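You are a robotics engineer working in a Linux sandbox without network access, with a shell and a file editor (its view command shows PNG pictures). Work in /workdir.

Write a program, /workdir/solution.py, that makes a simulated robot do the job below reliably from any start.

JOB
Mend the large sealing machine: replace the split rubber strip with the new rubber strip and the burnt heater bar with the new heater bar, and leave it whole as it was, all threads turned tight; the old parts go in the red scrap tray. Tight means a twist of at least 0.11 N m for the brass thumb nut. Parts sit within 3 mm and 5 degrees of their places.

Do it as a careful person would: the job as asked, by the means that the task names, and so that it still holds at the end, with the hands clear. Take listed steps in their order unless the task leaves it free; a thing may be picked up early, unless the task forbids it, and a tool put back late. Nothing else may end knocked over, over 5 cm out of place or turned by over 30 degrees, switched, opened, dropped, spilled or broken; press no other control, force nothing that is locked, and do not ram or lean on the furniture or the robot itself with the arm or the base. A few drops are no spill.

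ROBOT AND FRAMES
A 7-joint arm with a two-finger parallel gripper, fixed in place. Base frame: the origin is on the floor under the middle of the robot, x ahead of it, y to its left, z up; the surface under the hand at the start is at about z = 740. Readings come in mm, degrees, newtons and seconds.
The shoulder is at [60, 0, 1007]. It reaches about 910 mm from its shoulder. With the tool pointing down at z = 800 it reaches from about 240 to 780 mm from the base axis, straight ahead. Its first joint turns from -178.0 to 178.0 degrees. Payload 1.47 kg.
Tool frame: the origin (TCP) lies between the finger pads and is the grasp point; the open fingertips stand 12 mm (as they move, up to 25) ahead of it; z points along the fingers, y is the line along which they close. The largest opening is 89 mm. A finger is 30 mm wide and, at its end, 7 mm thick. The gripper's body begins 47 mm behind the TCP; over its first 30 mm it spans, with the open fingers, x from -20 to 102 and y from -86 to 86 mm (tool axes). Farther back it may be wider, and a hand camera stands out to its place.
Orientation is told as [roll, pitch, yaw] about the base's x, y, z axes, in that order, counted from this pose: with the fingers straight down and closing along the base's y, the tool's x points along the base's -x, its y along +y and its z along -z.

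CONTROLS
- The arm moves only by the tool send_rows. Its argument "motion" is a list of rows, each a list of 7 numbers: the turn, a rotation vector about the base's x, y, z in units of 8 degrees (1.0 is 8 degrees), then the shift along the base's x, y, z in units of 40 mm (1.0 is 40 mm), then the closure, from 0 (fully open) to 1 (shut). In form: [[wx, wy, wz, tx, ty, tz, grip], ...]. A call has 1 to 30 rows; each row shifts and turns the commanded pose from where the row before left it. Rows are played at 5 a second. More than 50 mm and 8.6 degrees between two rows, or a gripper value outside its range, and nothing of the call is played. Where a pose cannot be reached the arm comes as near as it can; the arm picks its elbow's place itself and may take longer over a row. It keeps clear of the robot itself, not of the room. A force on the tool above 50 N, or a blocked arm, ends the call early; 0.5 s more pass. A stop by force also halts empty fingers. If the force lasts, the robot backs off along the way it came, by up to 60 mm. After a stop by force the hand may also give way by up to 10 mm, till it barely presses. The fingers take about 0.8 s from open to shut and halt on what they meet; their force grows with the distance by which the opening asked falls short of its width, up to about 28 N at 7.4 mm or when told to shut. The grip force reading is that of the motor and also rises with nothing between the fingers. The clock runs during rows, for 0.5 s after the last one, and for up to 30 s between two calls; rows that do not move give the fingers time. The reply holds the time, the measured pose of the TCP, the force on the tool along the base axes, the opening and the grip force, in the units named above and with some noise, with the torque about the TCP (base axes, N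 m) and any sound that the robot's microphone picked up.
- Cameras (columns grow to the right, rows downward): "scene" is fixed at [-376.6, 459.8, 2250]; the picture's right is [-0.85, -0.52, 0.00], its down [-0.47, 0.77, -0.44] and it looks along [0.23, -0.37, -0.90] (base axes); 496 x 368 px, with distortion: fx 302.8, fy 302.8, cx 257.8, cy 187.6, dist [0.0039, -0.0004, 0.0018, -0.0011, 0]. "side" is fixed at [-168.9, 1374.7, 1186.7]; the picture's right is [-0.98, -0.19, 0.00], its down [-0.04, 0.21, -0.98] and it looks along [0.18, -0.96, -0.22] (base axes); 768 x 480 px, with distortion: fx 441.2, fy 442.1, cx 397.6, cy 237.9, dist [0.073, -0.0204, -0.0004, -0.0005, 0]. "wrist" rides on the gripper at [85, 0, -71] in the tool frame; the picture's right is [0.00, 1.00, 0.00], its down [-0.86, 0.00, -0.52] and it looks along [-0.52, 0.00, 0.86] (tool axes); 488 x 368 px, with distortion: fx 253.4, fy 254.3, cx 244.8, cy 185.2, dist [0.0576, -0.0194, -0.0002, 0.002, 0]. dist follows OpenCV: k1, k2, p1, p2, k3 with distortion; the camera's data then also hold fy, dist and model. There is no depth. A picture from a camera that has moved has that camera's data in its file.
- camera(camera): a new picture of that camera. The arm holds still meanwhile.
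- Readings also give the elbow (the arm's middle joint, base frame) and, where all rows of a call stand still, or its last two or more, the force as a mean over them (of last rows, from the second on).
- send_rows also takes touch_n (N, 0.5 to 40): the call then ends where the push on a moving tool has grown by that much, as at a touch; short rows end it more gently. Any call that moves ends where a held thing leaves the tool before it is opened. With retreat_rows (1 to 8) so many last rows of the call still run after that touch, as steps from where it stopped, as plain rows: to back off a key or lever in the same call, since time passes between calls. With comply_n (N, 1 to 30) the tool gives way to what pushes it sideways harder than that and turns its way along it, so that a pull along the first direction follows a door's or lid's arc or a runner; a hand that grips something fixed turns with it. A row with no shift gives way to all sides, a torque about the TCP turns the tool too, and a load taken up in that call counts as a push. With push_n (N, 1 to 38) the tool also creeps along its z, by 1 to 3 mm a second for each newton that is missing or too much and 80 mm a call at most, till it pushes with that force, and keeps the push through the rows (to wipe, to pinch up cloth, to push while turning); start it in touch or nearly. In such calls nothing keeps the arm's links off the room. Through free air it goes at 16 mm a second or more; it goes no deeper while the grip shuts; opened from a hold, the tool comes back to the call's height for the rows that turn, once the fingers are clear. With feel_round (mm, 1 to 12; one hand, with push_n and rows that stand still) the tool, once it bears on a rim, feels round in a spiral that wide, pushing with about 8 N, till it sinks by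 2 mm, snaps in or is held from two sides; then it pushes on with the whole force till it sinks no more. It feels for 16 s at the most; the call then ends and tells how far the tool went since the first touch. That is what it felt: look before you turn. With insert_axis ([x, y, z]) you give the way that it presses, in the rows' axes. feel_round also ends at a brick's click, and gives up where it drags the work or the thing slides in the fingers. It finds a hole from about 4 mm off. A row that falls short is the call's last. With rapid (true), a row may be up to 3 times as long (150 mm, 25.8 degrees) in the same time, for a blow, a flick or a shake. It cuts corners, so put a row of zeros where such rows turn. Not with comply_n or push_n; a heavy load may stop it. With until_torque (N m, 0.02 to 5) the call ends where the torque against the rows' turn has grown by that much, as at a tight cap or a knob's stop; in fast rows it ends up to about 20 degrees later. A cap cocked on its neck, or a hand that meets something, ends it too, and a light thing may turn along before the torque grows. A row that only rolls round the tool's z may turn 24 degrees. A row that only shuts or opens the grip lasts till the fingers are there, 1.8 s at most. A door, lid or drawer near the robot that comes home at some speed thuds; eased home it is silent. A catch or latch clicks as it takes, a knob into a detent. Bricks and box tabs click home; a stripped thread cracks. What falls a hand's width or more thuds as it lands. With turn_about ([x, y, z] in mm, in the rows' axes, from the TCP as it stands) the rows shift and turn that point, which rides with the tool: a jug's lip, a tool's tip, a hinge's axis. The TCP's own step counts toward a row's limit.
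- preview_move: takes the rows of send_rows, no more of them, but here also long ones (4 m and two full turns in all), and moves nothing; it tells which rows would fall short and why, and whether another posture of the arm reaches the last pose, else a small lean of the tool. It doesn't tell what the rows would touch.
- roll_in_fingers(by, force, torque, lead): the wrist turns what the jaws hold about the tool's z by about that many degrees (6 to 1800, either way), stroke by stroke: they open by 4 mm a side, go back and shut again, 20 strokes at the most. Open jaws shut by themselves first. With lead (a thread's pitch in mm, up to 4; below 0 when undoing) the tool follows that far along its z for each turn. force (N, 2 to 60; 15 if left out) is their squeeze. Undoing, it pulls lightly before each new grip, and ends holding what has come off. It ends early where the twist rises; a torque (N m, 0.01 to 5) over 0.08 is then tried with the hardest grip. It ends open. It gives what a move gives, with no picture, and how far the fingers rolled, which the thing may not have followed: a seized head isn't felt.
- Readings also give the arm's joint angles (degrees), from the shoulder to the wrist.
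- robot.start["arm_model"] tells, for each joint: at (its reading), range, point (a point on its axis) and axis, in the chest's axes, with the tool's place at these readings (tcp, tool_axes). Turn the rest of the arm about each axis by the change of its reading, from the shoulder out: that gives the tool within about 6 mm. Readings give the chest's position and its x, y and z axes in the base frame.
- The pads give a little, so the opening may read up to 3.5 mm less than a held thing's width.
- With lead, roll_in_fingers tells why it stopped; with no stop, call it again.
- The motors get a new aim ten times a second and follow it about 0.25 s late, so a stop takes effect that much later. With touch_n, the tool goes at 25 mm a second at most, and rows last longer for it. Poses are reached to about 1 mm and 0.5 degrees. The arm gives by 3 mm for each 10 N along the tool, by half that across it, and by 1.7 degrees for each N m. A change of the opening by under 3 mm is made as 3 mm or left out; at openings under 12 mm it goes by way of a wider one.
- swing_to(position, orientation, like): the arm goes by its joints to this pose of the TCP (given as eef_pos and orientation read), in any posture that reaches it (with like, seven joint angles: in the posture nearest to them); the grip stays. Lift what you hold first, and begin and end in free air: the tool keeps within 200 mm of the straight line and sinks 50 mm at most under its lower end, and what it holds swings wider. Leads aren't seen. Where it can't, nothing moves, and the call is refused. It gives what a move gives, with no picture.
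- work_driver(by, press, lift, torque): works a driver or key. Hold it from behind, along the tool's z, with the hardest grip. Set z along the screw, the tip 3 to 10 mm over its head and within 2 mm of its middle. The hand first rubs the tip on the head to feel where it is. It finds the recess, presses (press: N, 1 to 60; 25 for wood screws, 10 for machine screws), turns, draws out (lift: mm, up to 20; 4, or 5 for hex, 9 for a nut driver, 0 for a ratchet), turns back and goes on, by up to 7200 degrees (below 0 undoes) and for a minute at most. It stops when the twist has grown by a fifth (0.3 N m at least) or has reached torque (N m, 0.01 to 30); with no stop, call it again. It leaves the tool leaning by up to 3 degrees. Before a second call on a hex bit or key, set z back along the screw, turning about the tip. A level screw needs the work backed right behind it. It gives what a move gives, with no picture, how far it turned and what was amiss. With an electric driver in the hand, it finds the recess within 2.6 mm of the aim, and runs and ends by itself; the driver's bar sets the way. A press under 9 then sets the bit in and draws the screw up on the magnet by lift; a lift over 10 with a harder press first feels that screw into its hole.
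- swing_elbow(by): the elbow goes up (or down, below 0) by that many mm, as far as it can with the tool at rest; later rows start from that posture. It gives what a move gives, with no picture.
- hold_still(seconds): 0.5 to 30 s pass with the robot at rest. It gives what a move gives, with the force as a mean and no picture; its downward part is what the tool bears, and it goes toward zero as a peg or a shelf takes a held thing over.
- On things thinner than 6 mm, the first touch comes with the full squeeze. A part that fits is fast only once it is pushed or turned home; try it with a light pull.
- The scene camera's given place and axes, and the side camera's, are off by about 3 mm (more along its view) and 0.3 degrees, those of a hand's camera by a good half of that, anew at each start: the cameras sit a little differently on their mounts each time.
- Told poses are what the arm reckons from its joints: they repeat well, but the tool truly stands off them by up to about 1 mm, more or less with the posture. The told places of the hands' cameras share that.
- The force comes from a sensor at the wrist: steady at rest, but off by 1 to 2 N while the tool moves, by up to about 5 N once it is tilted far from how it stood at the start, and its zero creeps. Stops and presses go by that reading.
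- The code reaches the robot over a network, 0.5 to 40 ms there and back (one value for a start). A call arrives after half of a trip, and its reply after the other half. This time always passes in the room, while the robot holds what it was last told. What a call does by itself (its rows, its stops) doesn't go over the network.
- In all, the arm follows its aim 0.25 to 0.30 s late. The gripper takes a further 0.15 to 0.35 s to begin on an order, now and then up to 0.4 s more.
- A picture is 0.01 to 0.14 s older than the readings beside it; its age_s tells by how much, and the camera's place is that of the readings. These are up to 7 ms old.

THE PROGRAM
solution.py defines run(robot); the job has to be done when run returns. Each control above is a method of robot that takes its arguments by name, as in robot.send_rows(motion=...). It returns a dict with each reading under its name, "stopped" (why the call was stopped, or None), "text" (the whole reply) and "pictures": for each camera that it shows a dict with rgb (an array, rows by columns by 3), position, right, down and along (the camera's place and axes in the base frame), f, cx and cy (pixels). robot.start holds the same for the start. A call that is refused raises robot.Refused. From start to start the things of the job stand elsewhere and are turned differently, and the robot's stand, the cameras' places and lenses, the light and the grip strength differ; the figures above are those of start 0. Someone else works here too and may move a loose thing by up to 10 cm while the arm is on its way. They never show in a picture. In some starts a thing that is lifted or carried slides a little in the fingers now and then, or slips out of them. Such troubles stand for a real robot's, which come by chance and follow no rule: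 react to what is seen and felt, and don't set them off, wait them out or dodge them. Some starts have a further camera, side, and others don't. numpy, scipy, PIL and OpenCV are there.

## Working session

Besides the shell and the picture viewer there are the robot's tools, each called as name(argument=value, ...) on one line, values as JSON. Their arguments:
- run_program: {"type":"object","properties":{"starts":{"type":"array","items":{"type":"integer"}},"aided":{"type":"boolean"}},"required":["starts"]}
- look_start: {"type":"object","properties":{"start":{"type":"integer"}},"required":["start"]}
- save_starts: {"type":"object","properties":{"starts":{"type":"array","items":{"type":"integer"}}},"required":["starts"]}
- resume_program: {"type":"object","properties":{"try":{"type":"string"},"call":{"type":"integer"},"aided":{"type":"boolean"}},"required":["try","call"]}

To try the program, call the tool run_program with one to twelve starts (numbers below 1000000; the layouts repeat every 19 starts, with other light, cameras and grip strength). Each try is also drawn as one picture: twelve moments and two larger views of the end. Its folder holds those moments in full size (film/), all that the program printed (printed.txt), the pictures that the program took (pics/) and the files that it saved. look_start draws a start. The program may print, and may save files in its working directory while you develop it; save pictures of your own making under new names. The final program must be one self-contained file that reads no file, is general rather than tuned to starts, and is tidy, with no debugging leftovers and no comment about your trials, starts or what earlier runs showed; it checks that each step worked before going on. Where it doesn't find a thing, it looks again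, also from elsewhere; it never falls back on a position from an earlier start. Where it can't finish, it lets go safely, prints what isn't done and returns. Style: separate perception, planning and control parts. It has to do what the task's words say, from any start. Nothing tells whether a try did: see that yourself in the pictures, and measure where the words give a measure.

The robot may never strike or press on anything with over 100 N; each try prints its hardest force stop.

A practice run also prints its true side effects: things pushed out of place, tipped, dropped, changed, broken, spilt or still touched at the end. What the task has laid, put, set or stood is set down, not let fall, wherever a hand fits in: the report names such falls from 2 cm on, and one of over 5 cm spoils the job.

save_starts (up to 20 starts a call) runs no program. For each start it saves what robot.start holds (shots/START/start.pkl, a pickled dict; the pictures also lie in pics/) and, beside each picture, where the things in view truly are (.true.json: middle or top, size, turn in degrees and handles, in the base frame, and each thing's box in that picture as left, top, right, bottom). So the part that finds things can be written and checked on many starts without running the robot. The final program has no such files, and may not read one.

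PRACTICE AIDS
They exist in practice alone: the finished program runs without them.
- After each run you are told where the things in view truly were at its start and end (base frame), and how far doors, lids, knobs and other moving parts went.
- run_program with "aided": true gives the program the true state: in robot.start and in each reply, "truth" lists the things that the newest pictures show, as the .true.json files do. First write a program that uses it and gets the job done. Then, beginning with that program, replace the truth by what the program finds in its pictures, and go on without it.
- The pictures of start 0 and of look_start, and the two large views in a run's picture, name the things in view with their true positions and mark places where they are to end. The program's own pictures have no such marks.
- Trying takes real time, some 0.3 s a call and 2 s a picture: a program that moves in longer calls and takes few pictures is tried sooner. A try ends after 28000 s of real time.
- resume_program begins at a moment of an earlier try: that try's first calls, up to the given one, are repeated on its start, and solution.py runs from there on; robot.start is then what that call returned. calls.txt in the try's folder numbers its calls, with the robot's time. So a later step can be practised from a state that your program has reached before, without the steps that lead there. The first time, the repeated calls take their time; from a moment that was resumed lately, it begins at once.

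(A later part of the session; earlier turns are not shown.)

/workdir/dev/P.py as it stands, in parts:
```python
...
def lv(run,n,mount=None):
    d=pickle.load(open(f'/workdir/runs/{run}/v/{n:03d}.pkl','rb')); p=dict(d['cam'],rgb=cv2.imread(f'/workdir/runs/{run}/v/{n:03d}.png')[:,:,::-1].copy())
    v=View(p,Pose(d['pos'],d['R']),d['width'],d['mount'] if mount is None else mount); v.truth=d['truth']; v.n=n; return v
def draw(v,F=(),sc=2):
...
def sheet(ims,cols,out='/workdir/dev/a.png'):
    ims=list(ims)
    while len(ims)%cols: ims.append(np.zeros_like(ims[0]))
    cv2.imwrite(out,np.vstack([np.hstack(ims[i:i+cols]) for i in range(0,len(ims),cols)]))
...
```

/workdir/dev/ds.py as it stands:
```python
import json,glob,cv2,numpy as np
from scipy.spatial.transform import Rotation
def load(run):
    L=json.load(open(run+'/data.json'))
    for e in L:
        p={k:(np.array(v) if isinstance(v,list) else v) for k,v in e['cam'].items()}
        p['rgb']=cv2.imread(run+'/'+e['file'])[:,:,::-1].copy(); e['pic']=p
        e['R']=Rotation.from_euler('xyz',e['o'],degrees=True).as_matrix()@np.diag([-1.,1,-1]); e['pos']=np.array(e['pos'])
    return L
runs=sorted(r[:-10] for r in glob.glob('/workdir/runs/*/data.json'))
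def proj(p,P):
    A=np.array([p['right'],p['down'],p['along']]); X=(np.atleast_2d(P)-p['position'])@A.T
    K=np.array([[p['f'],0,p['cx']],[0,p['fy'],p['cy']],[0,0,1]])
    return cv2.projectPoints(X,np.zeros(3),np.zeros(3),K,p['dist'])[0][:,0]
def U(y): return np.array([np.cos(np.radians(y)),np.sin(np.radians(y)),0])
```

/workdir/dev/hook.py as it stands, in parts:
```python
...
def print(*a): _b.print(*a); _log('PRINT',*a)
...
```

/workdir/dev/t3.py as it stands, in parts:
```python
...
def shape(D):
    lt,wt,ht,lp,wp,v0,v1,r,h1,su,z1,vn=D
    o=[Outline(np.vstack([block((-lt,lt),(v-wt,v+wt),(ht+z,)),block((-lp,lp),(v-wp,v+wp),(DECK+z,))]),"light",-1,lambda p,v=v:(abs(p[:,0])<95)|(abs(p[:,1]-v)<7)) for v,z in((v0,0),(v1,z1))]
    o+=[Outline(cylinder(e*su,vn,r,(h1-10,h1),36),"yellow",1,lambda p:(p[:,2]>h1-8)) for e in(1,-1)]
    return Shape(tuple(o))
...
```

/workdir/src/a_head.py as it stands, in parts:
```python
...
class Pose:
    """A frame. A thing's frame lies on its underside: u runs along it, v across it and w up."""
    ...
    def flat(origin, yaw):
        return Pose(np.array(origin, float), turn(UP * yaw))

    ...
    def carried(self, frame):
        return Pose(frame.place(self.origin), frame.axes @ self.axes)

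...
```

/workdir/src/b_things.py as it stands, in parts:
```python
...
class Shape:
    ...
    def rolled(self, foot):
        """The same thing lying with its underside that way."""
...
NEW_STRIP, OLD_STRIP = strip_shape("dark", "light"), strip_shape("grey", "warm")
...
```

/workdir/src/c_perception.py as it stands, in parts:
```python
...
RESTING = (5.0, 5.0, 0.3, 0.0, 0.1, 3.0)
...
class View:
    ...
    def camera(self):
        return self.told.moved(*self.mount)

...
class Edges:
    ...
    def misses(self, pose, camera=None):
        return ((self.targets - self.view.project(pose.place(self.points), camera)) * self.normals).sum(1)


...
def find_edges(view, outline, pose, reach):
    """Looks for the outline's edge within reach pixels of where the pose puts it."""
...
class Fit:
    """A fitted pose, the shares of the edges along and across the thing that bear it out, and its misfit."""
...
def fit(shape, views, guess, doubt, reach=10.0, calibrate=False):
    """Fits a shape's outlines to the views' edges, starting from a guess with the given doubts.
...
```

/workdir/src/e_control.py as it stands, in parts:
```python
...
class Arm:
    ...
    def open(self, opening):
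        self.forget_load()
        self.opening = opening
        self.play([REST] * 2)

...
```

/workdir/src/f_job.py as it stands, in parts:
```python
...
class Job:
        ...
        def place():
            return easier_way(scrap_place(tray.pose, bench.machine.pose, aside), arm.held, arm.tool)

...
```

```bash
cd /workdir && awk 'NR>=91 && NR<=340' runs/017_start2/log.txt | grep -v 'view' | grep -v '   fit v.* foot-\?[12]' | grep -v '2r d\[0.0 0.0 0.0\]'| cut -c1-190 | sed -n '1,150p'
```

```text
> fit_strip
 . #63 25r d[105.0 193.1 12.8] t116 p 544.0 123.8 806.1 o -0.1 0.0 -84.0 F 0.1 0.2 -0.2 T -0.03 0.02 0.00 w 40.0 q7 -59   
 > follow
    fit v15 n1 foot0 0.53 0.81 m1.88 z740.1 
    fit v15 n1 foot0 0.53 0.81 m1.88 z740.1 
 < follow 0.1 new strip 534.6 213.4 740.1 y96.0 foot -1 TRUE 534 214 745 y-84 t90 740 751
 . #66 30r d[-199.1 104.3 10.8] t124 p 345.2 227.5 816.8 o 0.0 -0.1 111.6 F 0.0 0.0 -0.2 T 0.00 0.00 0.00 w 40.0 q7 73   
 . #67 11r d[180.3 74.9 -10.8] t127 p 525.8 303.6 805.7 o 0.1 -0.1 95.9 F 0.0 -0.1 -0.2 T 0.02 0.01 0.00 w 40.0 q7 87   
 > follow
    fit v16 n1 foot0 0.50 0.81 m2.12 z740.1 
    fit v16 n2 foot0 0.52 0.40 m3.80 z740.1 
 < follow 0.7 new strip 534.7 213.7 740.4 y95.9 foot -1 TRUE 534 214 745 y-84 t90 740 751
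 > tip_over new strip
  . #71 30r d[-133.2 -441.3 11.1] t136 p 392.3 -138.2 817.1 o 0.0 -0.1 -144.3 F 0.0 -0.3 0.2 T 0.05 0.00 0.00 w 25.9 q7 -67   
  . #72 11r d[0.0 0.0 73.7] t139 p 392.6 -138.2 891.5 o 0.0 -0.1 -104.4 F 0.0 0.1 -0.4 T -0.01 0.01 0.00 w 25.9 q7 -112   
  > follow
     fit v17 n1 foot0 0.80 1.00 m0.76 z740.8 
     fit v17 n1 foot0 0.80 1.00 m0.73 z740.8 
  < follow 5.2 scrap tray 443.1 -96.5 740.8 y9.8 foot 0 TRUE 443 -97 751 y-80 t0 740 762
  . #75 2r d[-0.4 3.0 -0.7] t141 p 392.1 -135.8 890.1 o 0.0 -0.1 -104.0 F -0.1 0.1 -0.2 T 0.00 0.00 -0.01 w 25.9 q7 -112   
  > follow
     fit v18 n1 foot0 0.80 1.00 m0.65 z740.8 
     fit v18 n2 foot0 0.84 1.00 m0.68 z740.9 
  < follow 0.3 scrap tray 443.3 -96.3 740.9 y9.8 foot 0 TRUE 443 -97 751 y-80 t0 740 762
  > pick new strip 0 8.100000000000001
   . #79 15r d[142.6 349.6 -78.0] t146 p 534.6 214.4 812.2 o -0.2 0.2 -84.0 F -0.3 0.0 -0.2 T 0.00 -0.03 0.00 w 25.9 q7 -48   
   > follow
      fit v19 n1 foot0 0.52 0.81 m2.10 z740.4 
      fit v19 n3 foot0 0.51 0.35 m4.04 z740.4 
   < follow 0.5 new strip 534.6 213.7 740.4 y95.9 foot -1 TRUE 534 214 745 y-84 t90 740 751
   . #82 2r d[0.1 -0.6 -0.3] t148 p 534.7 213.4 812.5 o 0.3 0.2 -84.0 F -0.2 0.1 -0.2 T -0.01 -0.01 0.00 w 25.9 q7 -48   
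   > follow
      fit v20 n1 foot0 0.52 0.81 m2.06 z740.4 
      fit v20 n4 foot0 0.51 0.37 m3.85 z740.4 
   < follow 0.3 new strip 534.5 213.6 740.5 y96.0 foot -1 TRUE 534 214 745 y-84 t90 740 751
   . #85 2r d[-0.3 0.1 -32.3] t150 p 534.5 213.4 779.8 o -0.2 0.2 -84.5 F -0.1 0.0 -0.1 T 0.00 -0.01 0.00 w 25.9 q7 -45   
   . #86 9r d[0.0 0.0 -11.6] touch t153 p 534.6 213.5 767.6 o -0.2 0.2 -84.5 F -0.2 0.0 -0.2 T 0.00 -0.03 0.01 w 25.9 q7 -44   
   . #88 3r d[0.0 0.0 12.0] t156 p 535.4 213.8 780.2 o -0.2 0.2 -84.5 F -0.4 0.0 -0.6 T 0.00 -0.06 0.00 w 13.5 q7 -45   TRUE 535 214 758 y-84 t90 752 763
  . #89 30r d[-21.5 -308.1 39.0] t162 p 512.3 -94.6 819.1 o 0.2 -0.3 172.0 F -0.2 0.3 -0.5 T -0.04 -0.02 0.01 w 13.5 q7 8   TRUE 513 -95 797 y172 t90 790 803
  . #90 14r d[0.0 0.0 -1.3] t165 p 512.8 -94.4 818.3 o 0.2 -0.2 100.1 F -0.1 0.1 -0.4 T -0.01 -0.02 0.00 w 13.5 q7 75   TRUE 513 -95 796 y100 t90 790 802
  . #91 9r d[-17.8 -3.1 -24.9] t168 p 495.1 -97.4 793.2 o -61.7 0.0 99.6 F 3.3 -0.9 -2.6 T 0.10 -0.03 0.09 w 13.5 q7 9   TRUE 515 -95 782 y100 t28 773 791
  . #92 19r d[0.0 0.0 -18.0] touch t171 p 495.4 -97.5 780.8 o -61.7 0.0 99.6 F 3.8 -0.9 -1.7 T 0.06 -0.02 0.11 w 13.5 q7 8 stopped in row 14: the force on the tool chan  TRUE 515 -95 770 y10
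  . #94 10r d[-17.7 -3.1 -0.0] t175 p 476.9 -100.2 780.8 o -61.7 0.0 99.7 F 3.3 -0.7 -2.4 T 0.10 -0.03 0.07 w 19.7 q7 7   
  . #95 3r d[0.0 0.0 50.0] t176 p 476.5 -99.4 830.2 o -61.7 0.0 99.6 F 3.4 -0.7 -2.6 T 0.09 -0.05 0.07 w 19.7 q7 14   
  . #96 9r d[37.4 5.1 2.8] t178 p 515.4 -96.1 833.2 o -0.1 0.0 99.6 F -0.4 0.2 -0.2 T -0.03 -0.06 -0.01 w 19.7 q7 80   
  . #97 2r d[-1.5 1.8 -0.2] t180 p 513.4 -93.9 833.1 o -0.1 0.0 99.7 F -0.2 0.0 -0.2 T 0.00 -0.04 0.00 w 19.7 q7 80   
 . #99 8r d[-17.8 87.8 -4.1] t183 p 495.4 -5.7 828.8 o -0.1 -0.1 100.0 F -0.4 -0.2 -0.1 T 0.02 -0.05 0.00 w 40.5 q7 89   
 > follow
    fit v21 n1 foot0 0.89 1.00 m0.33 z762.9 
    fit v21 n1 foot0 0.89 1.00 m0.33 z762.9 
 < follow 4.9 new strip 509.5 -96.5 762.9 y-78.6 foot 0 TRUE 509 -96 769 y101 t0 762 776
 . #102 2r d[-3.7 -2.5 0.1] t185 p 491.4 -8.5 828.9 o 0.2 0.0 101.3 F -0.2 0.3 -0.2 T -0.05 -0.02 -0.01 w 40.5 q7 87   
 > follow
    fit v22 n1 foot0 0.89 1.00 m0.34 z762.9 
    fit v22 n2 foot0 0.89 1.00 m0.34 z762.9 
 < follow 0.2 new strip 509.5 -96.5 762.9 y-78.6 foot 0 TRUE 509 -96 769 y101 t0 762 776
 . #105 30r d[-146.6 236.5 0.0] t193 p 345.1 228.3 829.1 o 0.2 0.1 -102.0 F -0.2 0.2 -0.2 T -0.03 -0.04 -0.01 w 40.5 q7 -46   
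 . #106 19r d[182.2 -412.7 0.1] t197 p 528.1 -184.8 829.0 o 0.2 0.1 -78.5 F -0.1 0.2 -0.1 T -0.03 -0.01 0.00 w 40.5 q7 -120   
 > follow
    fit v23 n1 foot0 0.91 1.00 m0.48 z762.9 
    fit v23 n3 foot0 0.90 1.00 m0.64 z762.4 
 < follow 1.5 new strip 509.2 -95.9 762.4 y-78.8 foot 0 TRUE 509 -96 769 y101 t0 762 776
 > pick new strip 23 7
  . #110 30r d[-14.5 66.2 9.4] t206 p 512.9 -117.8 838.0 o -0.2 -0.2 101.3 F -0.1 0.1 -0.2 T 0.00 0.00 0.00 w 26.5 q7 62   
  . #111 3r d[0.0 0.0 0.0] t207 p 513.2 -117.9 838.2 o -0.3 -0.2 101.3 F -0.2 0.0 -0.4 T 0.01 -0.03 0.00 w 26.5 q7 62   
  > follow
     fit v24 n1 foot0 0.76 1.00 m0.67 z762.3 
     fit v24 n4 foot0 0.83 0.98 m0.66 z762.2 
  < follow 0.5 new strip 509.3 -96.0 762.2 y-78.7 foot 0 TRUE 509 -96 769 y101 t0 762 776
  . #114 2r d[0.3 -0.6 0.2] t210 p 513.4 -118.5 838.2 o 0.0 0.1 101.0 F -0.3 0.1 -0.3 T -0.01 -0.03 0.00 w 26.5 q7 63   
  > follow
     fit v25 n1 foot0 0.75 1.00 m0.71 z762.3 
     fit v25 n5 foot0 0.80 0.99 m0.64 z762.2 
  < follow 0.1 new strip 509.3 -96.0 762.2 y-78.7 foot 0 TRUE 509 -96 769 y101 t0 762 776
  . #117 2r d[0.3 -0.1 -32.2] t212 p 514.2 -119.2 806.2 o 0.0 0.1 101.0 F -0.2 0.3 -0.2 T -0.04 -0.02 0.01 w 26.5 q7 62   
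  . #118 10r d[0.0 0.0 -12.1] touch t214 p 514.0 -119.1 794.8 o 0.0 0.1 101.0 F -0.1 0.2 -0.3 T -0.02 -0.01 -0.01 w 26.5 q7 63   
  . #120 3r d[0.0 0.0 12.0] t217 p 513.7 -118.9 806.7 o 0.0 0.1 101.0 F -0.1 0.2 -0.6 T -0.03 -0.02 -0.01 w 10.5 q7 63   TRUE 510 -96 781 y101 t0 774 788
 > carry_over 8
  . #121 18r d[-50.9 314.6 -5.8] t221 p 463.2 196.0 800.8 o -0.1 0.0 86.1 F -0.2 0.2 -0.3 T -0.03 -0.04 0.00 w 10.8 q7 123   TRUE 465 220 775 y86 t0 768 782
 > line_up 7
    fit v26 n1 foot0 1.00 0.70 m1.48 z768.8 held -22.27 0.06 32.04 pitch -0.27 yaw 0.03 was -23.58 0.00 32.48
  > machine_here
     fit v26 n1 foot0 1.00 1.00 m0.20 z740.0 
  < machine_here local 0.98 -0.45 -0.00 0.33
  . #124 2r d[-0.6 1.1 -1.4] t223 p 462.9 197.1 799.7 o -0.1 0.0 86.1 F -0.2 0.0 -0.5 T 0.00 -0.03 0.00 w 10.8 q7 123   TRUE 465 221 774 y86 t0 767 781
  . #125 4r d[-0.3 -0.1 -0.3] t224 p 462.5 196.9 799.2 o -0.1 0.0 86.1 F -0.2 0.0 -0.4 T -0.01 -0.02 -0.01 w 10.8 q7 123   TRUE 464 221 773 y86 t0 766 781
 . #126 9r d[0.0 0.0 -7.8] touch t226 p 462.4 197.2 796.6 o -0.1 0.0 86.0 F 0.0 0.0 -0.1 T -0.01 0.00 0.00 w 10.8 q7 123 stopped in row 4: the force on the tool chang  TRUE 464 221 771 y86 t
 . #127 2r d[0.2 -0.2 3.8] t226 p 462.3 196.9 800.8 o -0.1 0.0 86.1 F 0.0 0.1 -0.4 T -0.01 0.00 -0.01 w 10.8 q7 123   TRUE 464 221 775 y86 t0 768 782
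 > line_up 7
    fit v27 n1 foot0 0.98 0.89 m0.64 z768.2 held -21.04 0.11 32.44 pitch 0.36 yaw 0.09 was -22.27 0.06 32.04
  > machine_here
     fit v27 n1 foot0 1.00 1.00 m0.17 z740.0 
  < machine_here local 1.38 -0.75 0.00 0.34
  . #130 2r d[0.2 1.0 -0.8] t228 p 463.1 196.9 799.4 o -0.1 0.0 86.1 F -0.3 0.0 -0.5 T -0.01 -0.03 0.00 w 10.8 q7 123   TRUE 465 221 774 y86 t0 766 781
  . #131 4r d[-0.7 1.0 0.4] t230 p 461.9 198.0 800.2 o -0.1 0.0 86.6 F -0.1 0.0 -0.4 T -0.01 -0.01 -0.01 w 10.8 q7 122   TRUE 464 222 774 y87 t0 767 782
  . #132 4r d[0.5 -0.1 -0.4] t231 p 463.0 198.2 799.0 o 0.0 0.0 86.1 F -0.2 -0.1 -0.5 T 0.01 -0.03 0.00 w 10.8 q7 123   TRUE 465 222 773 y86 t0 766 780
  . #133 4r d[-0.6 -0.3 0.8] t232 p 461.7 198.2 800.7 o -0.5 -0.1 86.1 F -0.1 0.0 -0.4 T -0.02 0.00 -0.01 w 10.8 q7 123   TRUE 464 222 775 y86 t0 768 782
  . #134 4r d[0.7 -0.3 -0.9] t234 p 462.7 198.1 799.3 o 0.0 0.1 86.1 F -0.3 -0.1 -0.5 T 0.01 -0.04 0.00 w 10.8 q7 123   TRUE 464 222 773 y86 t0 766 780
 . #135 9r d[0.0 0.0 -7.5] touch t236 p 462.7 198.2 796.2 o 0.0 -0.1 86.1 F -0.2 -0.3 0.4 T 0.09 -0.02 0.01 w 10.8 q7 123 stopped in row 6: the force on the tool chang  TRUE 465 222 771 y86 
 . #136 3r d[-0.3 -0.3 4.6] t237 p 462.8 197.1 801.3 o 0.0 0.0 86.1 F 0.0 0.1 -0.6 T -0.02 0.00 0.00 w 10.8 q7 123   TRUE 465 221 775 y86 t0 768 783
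 > line_up 7
    fit v28 n1 foot0 0.98 0.86 m0.76 z768.5 held -21.30 0.03 32.70 pitch 0.12 yaw -0.07 was -21.04 0.11 32.44
  > machine_here
     fit v28 n1 foot0 1.00 1.00 m0.17 z740.0 
  < machine_here local 0.99 -0.53 -0.00 0.34
  . #139 2r d[-0.8 0.9 -1.1] t239 p 461.7 198.0 799.9 o 0.0 0.0 86.1 F -0.1 0.0 -0.3 T 0.00 0.00 0.00 w 10.8 q7 123   TRUE 463 222 774 y86 t0 767 781
  . #140 4r d[0.3 -0.0 0.2] t240 p 461.8 198.1 800.1 o 0.0 0.1 86.1 F 0.0 0.1 -0.4 T -0.02 0.01 0.00 w 10.8 q7 123   TRUE 464 222 774 y86 t0 767 782
 . #141 10r d[0.0 0.0 -8.0] touch t242 p 462.1 198.2 796.4 o 0.0 0.0 86.0 F 0.1 0.1 0.1 T 0.04 -0.02 -0.02 w 10.8 q7 123 stopped in row 7: the force on the tool chang  TRUE 464 222 771 y86 t
 . #142 3r d[-0.1 -0.2 4.7] t243 p 461.5 198.2 800.9 o -0.5 0.4 86.5 F -0.1 -0.1 -0.4 T 0.01 -0.01 0.00 w 10.8 q7 123   TRUE 463 222 775 y87 t1 767 782
 > line_up 7
    fit v29 n1 foot0 0.94 0.90 m0.94 z767.9 held -20.45 0.02 32.88 pitch 0.16 yaw -0.08 was -21.30 0.03 32.70
  > machine_here
     fit v29 n1 foot0 1.00 1.00 m0.22 z740.0 
  < machine_here local 1.14 -0.55 0.00 0.32
  . #145 2r d[1.5 -0.1 -0.6] t245 p 463.1 197.9 800.8 o 0.1 0.0 86.0 F -0.2 -0.1 -0.4 T 0.01 -0.02 -0.01 w 10.8 q7 123   TRUE 465 222 775 y86 t0 768 782
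  . #146 4r d[0.1 0.2 -0.5] t246 p 463.2 198.0 800.3 o -0.4 -0.1 86.0 F -0.1 -0.1 -0.6 T 0.02 0.00 0.00 w 10.8 q7 123   TRUE 465 222 774 y86 t0 767 782
  . #147 4r d[-0.0 0.1 -0.0] t248 p 463.2 197.9 800.3 o 0.1 0.0 86.5 F 0.0 -0.1 -0.1 T 0.01 0.01 -0.01 w 10.8 q7 122   TRUE 465 222 774 y87 t0 767 781
  . #148 4r d[-0.0 0.2 -0.0] t249 p 463.3 198.7 800.6 o -0.4 -0.1 86.0 F 0.1 0.0 -0.4 T 0.00 0.03 0.00 w 10.8 q7 123   TRUE 465 223 775 y86 t0 767 782
  . #149 4r d[-0.1 -0.6 -0.3] t250 p 463.4 197.6 799.8 o 0.1 0.0 86.0 F -0.2 -0.2 -0.3 T 0.03 -0.02 -0.01 w 10.8 q7 123   TRUE 465 221 774 y86 t0 767 781
  . #150 4r d[-0.2 0.5 0.5] t252 p 463.3 198.8 800.0 o 0.1 0.0 86.0 F 0.1 -0.1 -0.2 T 0.01 0.03 -0.01 w 10.8 q7 123   TRUE 465 223 774 y86 t0 767 781
  . #151 4r d[-0.1 -0.7 0.3] t253 p 463.3 197.5 800.6 o -0.4 0.0 86.5 F -0.1 0.0 -0.3 T -0.01 -0.01 -0.01 w 10.8 q7 122   TRUE 465 221 775 y87 t0 767 782
  . #152 4r d[-0.1 0.6 -0.3] t254 p 462.8 198.6 800.6 o 0.0 0.1 86.0 F -0.1 0.1 -0.4 T -0.01 0.00 -0.01 w 10.8 q7 123   TRUE 465 222 775 y86 t0 768 782
 . #153 10r d[0.0 0.0 -8.3] touch t256 p 462.8 198.6 796.4 o 0.0 -0.1 86.0 F -0.3 0.0 0.3 T 0.07 -0.04 -0.01 w 10.8 q7 123 stopped in row 6: the force on the tool chang  TRUE 465 222 771 y86
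 . #154 3r d[0.4 -0.5 4.9] t257 p 463.2 197.4 801.0 o 0.0 0.4 86.0 F 0.0 0.0 -0.3 T 0.00 0.01 -0.01 w 10.8 q7 123   TRUE 465 221 775 y86 t0 767 783
 > line_up 7
    fit v30 n1 foot0 0.98 0.70 m1.50 z768.6 held -20.81 0.06 32.41 pitch -0.69 yaw 0.02 was -20.45 0.02 32.88
  > machine_here
     fit v30 n1 foot0 1.00 1.00 m0.20 z740.0 
  < machine_here local 1.24 -0.59 0.00 0.36
  . #157 2r d[-0.9 1.7 -1.4] t259 p 462.1 199.5 800.4 o -0.5 -0.2 86.5 F 0.0 0.1 -0.3 T -0.02 0.01 0.00 w 10.8 q7 123   TRUE 464 223 774 y87 t1 767 782
  . #158 4r d[0.4 -0.3 -0.6] t261 p 462.6 199.3 799.1 o 0.0 0.0 86.0 F -0.1 0.0 -0.3 T 0.00 -0.01 0.00 w 10.8 q7 123   TRUE 464 223 773 y86 t0 766 781
  . #159 4r d[-0.1 -0.1 0.7] t262 p 462.8 199.1 800.4 o 0.0 -0.1 86.0 F -0.2 0.0 -0.4 T 0.01 -0.02 0.00 w 10.8 q7 123   TRUE 465 223 775 y86 t0 767 782
  . #160 4r d[-0.3 0.1 -0.6] t263 p 462.8 199.3 799.5 o -0.1 0.4 86.5 F -0.2 0.0 -0.3 T 0.01 -0.03 0.00 w 10.8 q7 123   TRUE 464 223 774 y87 t0 766 781
  . #161 4r d[-0.3 -0.1 0.3] t265 p 461.6 199.0 799.6 o 0.1 0.0 86.0 F -0.5 -0.1 -0.2 T 0.01 -0.07 0.00 w 10.8 q7 123   TRUE 463 223 774 y86 t0 767 781
  . #162 4r d[0.9 0.2 0.2] t266 p 462.9 199.4 799.9 o -0.3 -0.1 86.3 F -0.1 -0.1 -0.3 T 0.01 -0.01 0.00 w 10.8 q7 123   TRUE 465 223 774 y86 t0 767 781
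  . #163 4r d[-0.4 -0.2 -0.1] t267 p 462.9 199.4 800.0 o -0.3 -0.1 86.3 F 0.0 0.1 -0.2 T -0.02 0.02 0.00 w 10.8 q7 123   TRUE 465 223 774 y86 t0 767 782
  . #164 4r d[-0.4 -0.2 -0.2] t269 p 462.4 199.3 799.6 o 0.1 0.0 86.2 F -0.1 0.1 -0.5 T -0.01 -0.01 0.00 w 10.8 q7 123   TRUE 464 223 774 y86 t0 766 781
 . #165 9r d[0.0 0.0 -7.8] touch t270 p 462.6 199.2 796.4 o 0.1 -0.2 86.2 F -0.1 -0.2 0.5 T 0.07 -0.03 -0.01 w 10.8 q7 122 stopped in row 5: the force on the tool chang  TRUE 464 223 771 y86
 . #166 3r d[-0.1 0.0 4.4] t271 p 462.1 198.9 800.8 o 0.0 0.3 86.2 F -0.2 0.3 -0.4 T -0.04 -0.03 0.00 w 10.8 q7 123   TRUE 464 223 775 y86 t0 767 782
 > line_up 7
    fit v31 n1 foot0 0.98 0.90 m0.73 z767.5 held -19.80 -0.03 33.10 pitch -0.23 yaw -0.10 was -20.81 0.06 32.41
  > machine_here
     fit v31 n1 foot0 1.00 1.00 m0.13 z740.0 
  < machine_here local 1.09 -0.29 0.00 0.31
  . #169 2r d[0.0 -0.6 -0.2] t273 p 462.2 197.8 800.9 o -0.5 0.2 85.7 F -0.1 0.1 -0.5 T -0.03 0.00 0.00 w 10.8 q7 124   TRUE 464 222 775 y86 t0 768 782
  . #170 4r d[-0.1 0.5 -0.4] t275 p 461.9 198.9 800.3 o 0.1 -0.1 86.2 F -0.2 0.0 -0.2 T 0.00 -0.02 -0.01 w 10.8 q7 122   TRUE 464 223 775 y86 t0 767 782
  . #171 4r d[0.2 -0.6 0.2] t276 p 462.1 197.7 800.2 o 0.1 -0.1 86.2 F -0.3 0.1 -0.4 T -0.01 -0.04 0.01 w 10.8 q7 122   TRUE 464 222 774 y86 t0 767 782
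  . #172 4r d[0.0 0.6 0.3] t277 p 462.2 198.5 800.3 o -0.5 0.3 86.2 F -0.3 0.1 -0.5 T -0.02 -0.04 0.00 w 10.8 q7 123   TRUE 464 222 775 y86 t0 767 782
 . #173 9r d[0.0 0.0 -7.8] touch t279 p 462.2 199.0 797.0 o -0.5 0.2 86.2 F -0.3 -0.2 0.1 T 0.06 -0.01 0.02 w 10.8 q7 123 stopped in row 6: the force on the tool chang  TRUE 464 223 771 y86 
 . #174 3r d[-0.1 -0.7 4.5] t280 p 462.1 198.3 801.2 o 0.2 -0.1 86.2 F -0.2 -0.1 -0.6 T 0.01 -0.02 0.00 w 10.8 q7 122   TRUE 464 222 775 y86 t0 768 783
```

```bash
cd /workdir && cat > dev/t7.py <<'E'
exec(open('/workdir/dev/P.py').read())
ims=[]
for n in (26,33):
    v=lv('017_start2',n); held=Pose(np.array([-23.58,0,32.48]),np.diag([1.,-1,-1]) if 1 else 0)
    f=Fit(NEW_STRIP,held.carried(v.tool))
    ims.append(draw(v,[f],2))
for n in (15,19):
    v=lv('017_start2',n); f=Fit(NEW_STRIP.rolled(-1),Pose.flat((534.6,213.5,740),96)); ims.append(draw(v,[f],2))
sheet(ims,2)
E
python dev/t7.py
```

```text
(no output)
```

View /workdir/dev/a.png

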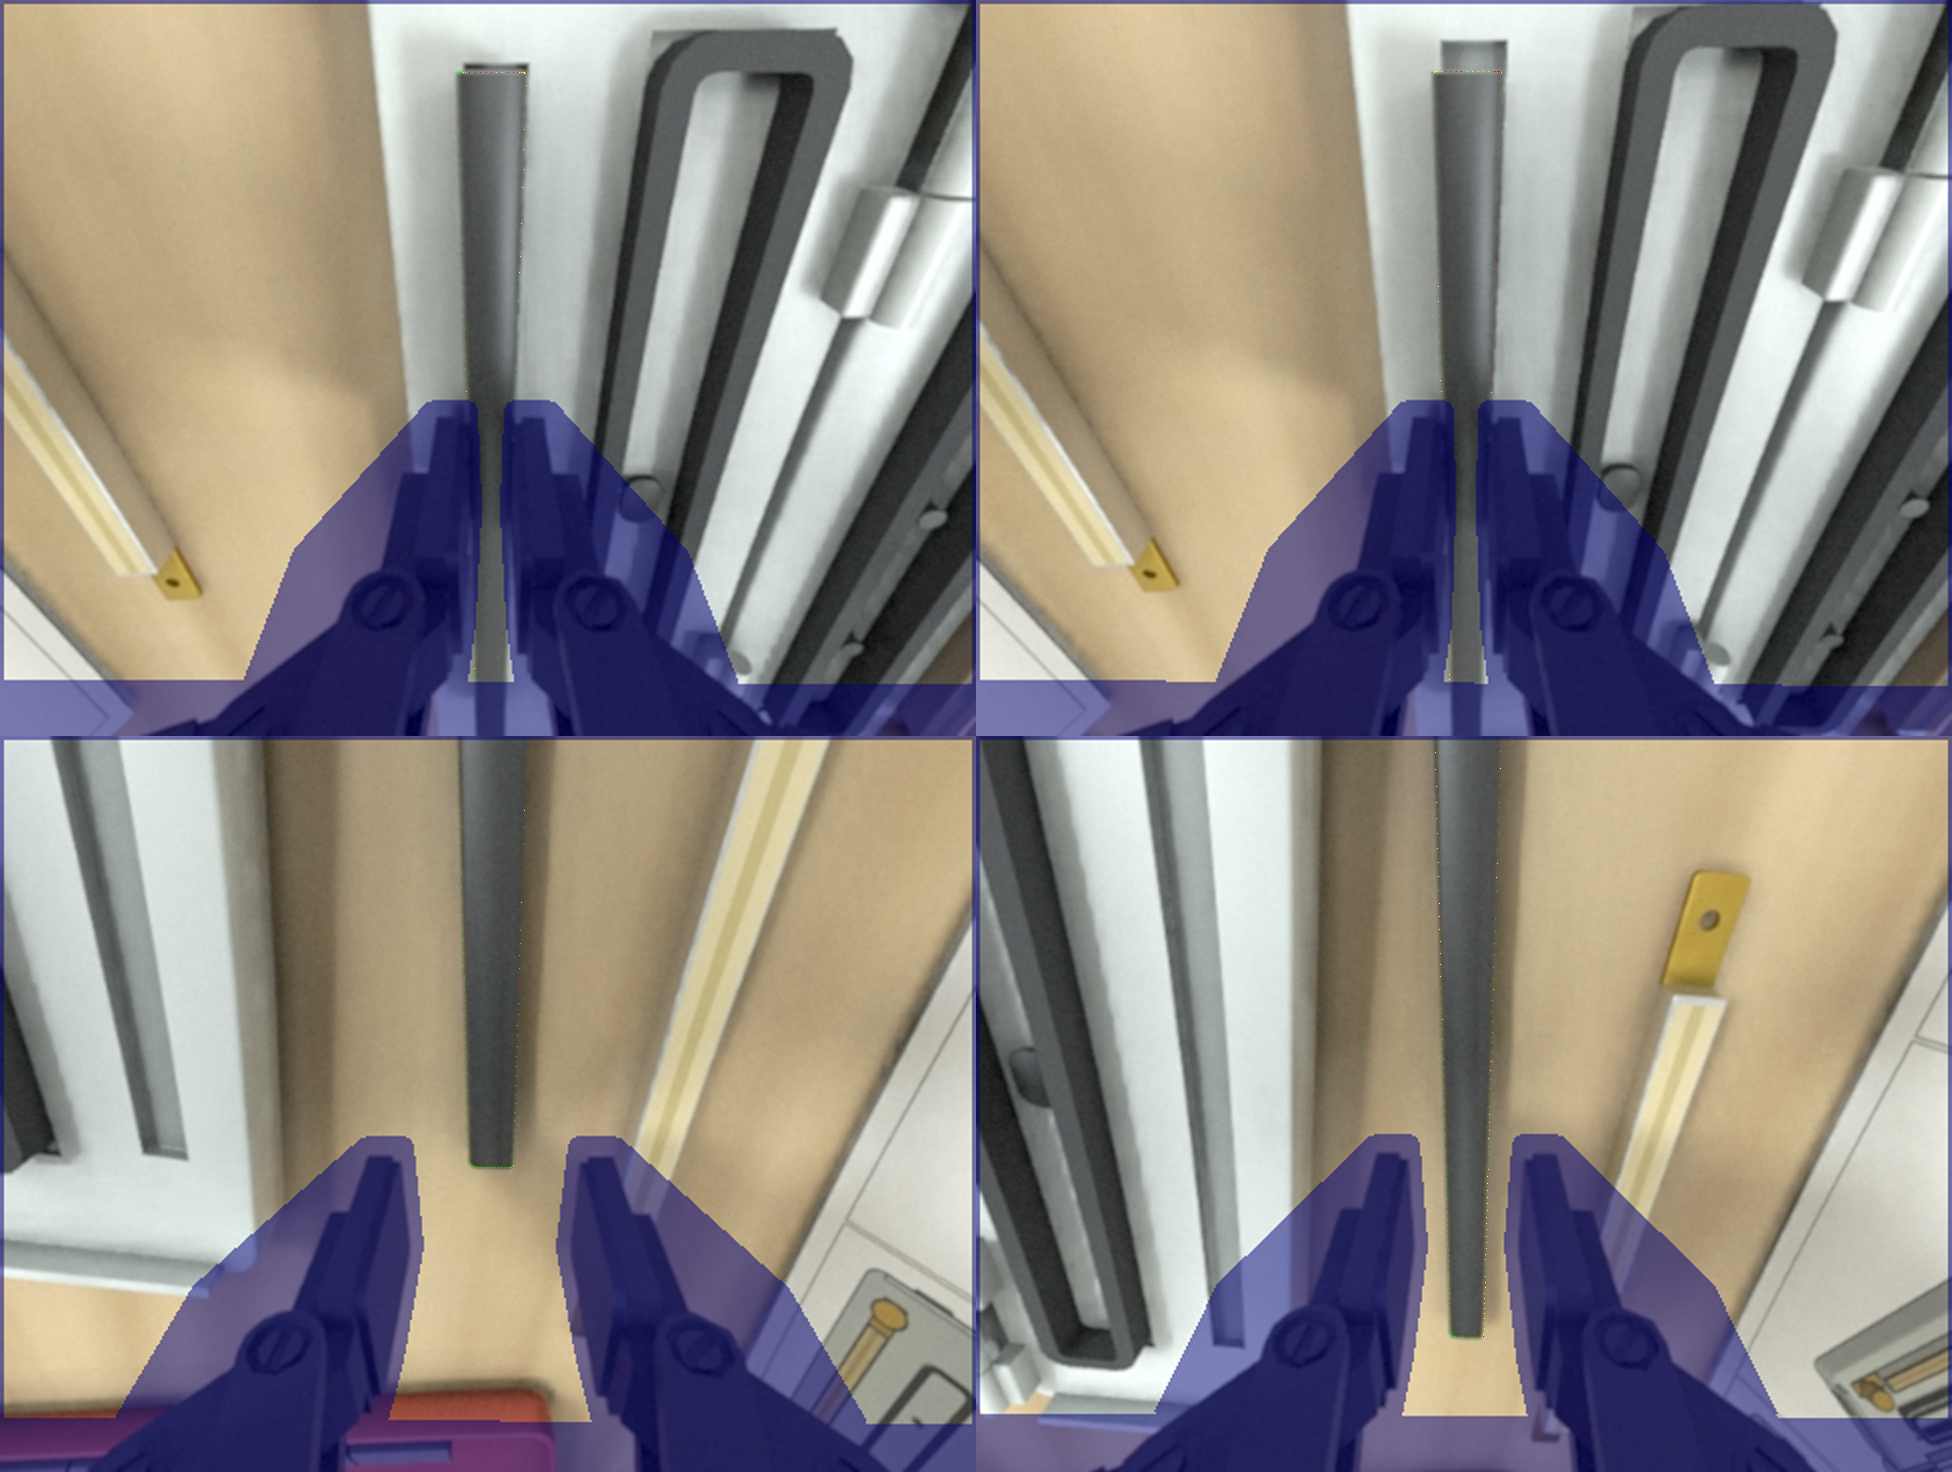

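```bash
cd /workdir && cat > dev/t7.py <<'E'
exec(open('/workdir/dev/P.py').read())
ims=[]
for n in (15,16,19):
    v=lv('017_start2',n); 
    for foot in (0,1,-1,2):
        f=fit(NEW_STRIP.rolled(foot),[v],Pose.flat((534.6,213.5,740),96),RESTING); print(n,foot,f.along,f.across,f.misfit,f.pose.origin)
    f=fit(NEW_STRIP.rolled(-1),[v],Pose.flat((534.6,213.5,740),96),RESTING)
    e=find_edges(v,f.shape.outlines[0],f.pose,3.0); m=e.misses(f.pose)
    d=np.linalg.norm(f.pose.place(e.points)-v.camera.origin,axis=1)
    for s in (1,-1):
        k=(~e.across)&(np.sign(e.points[:,1])==s); print(s,(m*d/253)[k][::4], e.points[k][0])
    im=draw(v,[f],6); ims.append(im[0:1500,1250:1700])
sheet(ims,3)
E
python dev/t7.py
```

```text
15 0 0.5285714285714286 0.8095238095238095 1.876210706813556 [532.84 215.65 739.99]
15 1 0.8472222222222222 0.8636363636363636 0.8833422175921481 [534.68 213.28 740.  ]
15 -1 0.8591549295774648 1.0 0.40861929385561696 [534.57 213.35 740.01]
15 2 0.5285714285714286 0.8235294117647058 1.9611401179951304 [532.97 215.65 739.99]
1 [ 0.05  0.01  0.02  0.02 -0.03 -0.01 -0.09  0.07 -0.02] [1.5 7.  7.5]
-1 [-0.18 -0.12  0.12 -0.07  0.11  0.09  0.66  0.15  0.53] [-103.5   -7.     9.6]
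16 0 0.5 0.8095238095238095 2.11700931070622 [533.4  211.56 740.  ]
16 1 1.0 0.8636363636363636 0.5075524393082821 [534.7  214.22 740.05]
16 -1 1.0 1.0 0.07079511570653965 [534.61 214.14 740.05]
16 2 0.5 0.7647058823529411 2.0615735789930687 [533.53 211.58 740.  ]
1 [ 0.13  0.09 -0.04 -0.01  0.13  0.12  0.16  0.11  0.05] [103.5   7.    7.5]
-1 [0.12 0.09 0.06 0.16 0.17 0.06 0.08 0.03 0.07] [-1.5 -7.   9.6]
19 0 0.5230769230769231 0.8095238095238095 2.1005318516496816 [532.52 217.52 739.98]
19 1 0.9924242424242424 1.0 0.397540245898222 [534.48 213.17 739.96]
19 -1 0.9924242424242424 1.0 0.19577787773724853 [534.35 213.26 739.97]
19 2 0.5076923076923077 0.8823529411764706 1.8473583144934353 [532.64 217.63 739.98]
1 [ 0.13  0.03  0.08  0.1   0.11  0.08 -0.11  0.03 -0.11 -0.09 -0.1  -0.18 -0.1  -0.05 -0.17 -0.11 -0.06] [91.5  7.   7.5]
-1 [-0.33 -0.15 -0.23  0.02 -0.07 -0.16 -0.23 -0.11 -0.11 -0.01 -0.02  0.23 -0.07  0.    0.6   0.14  0.02] [-103.5   -7.     9.6]
```

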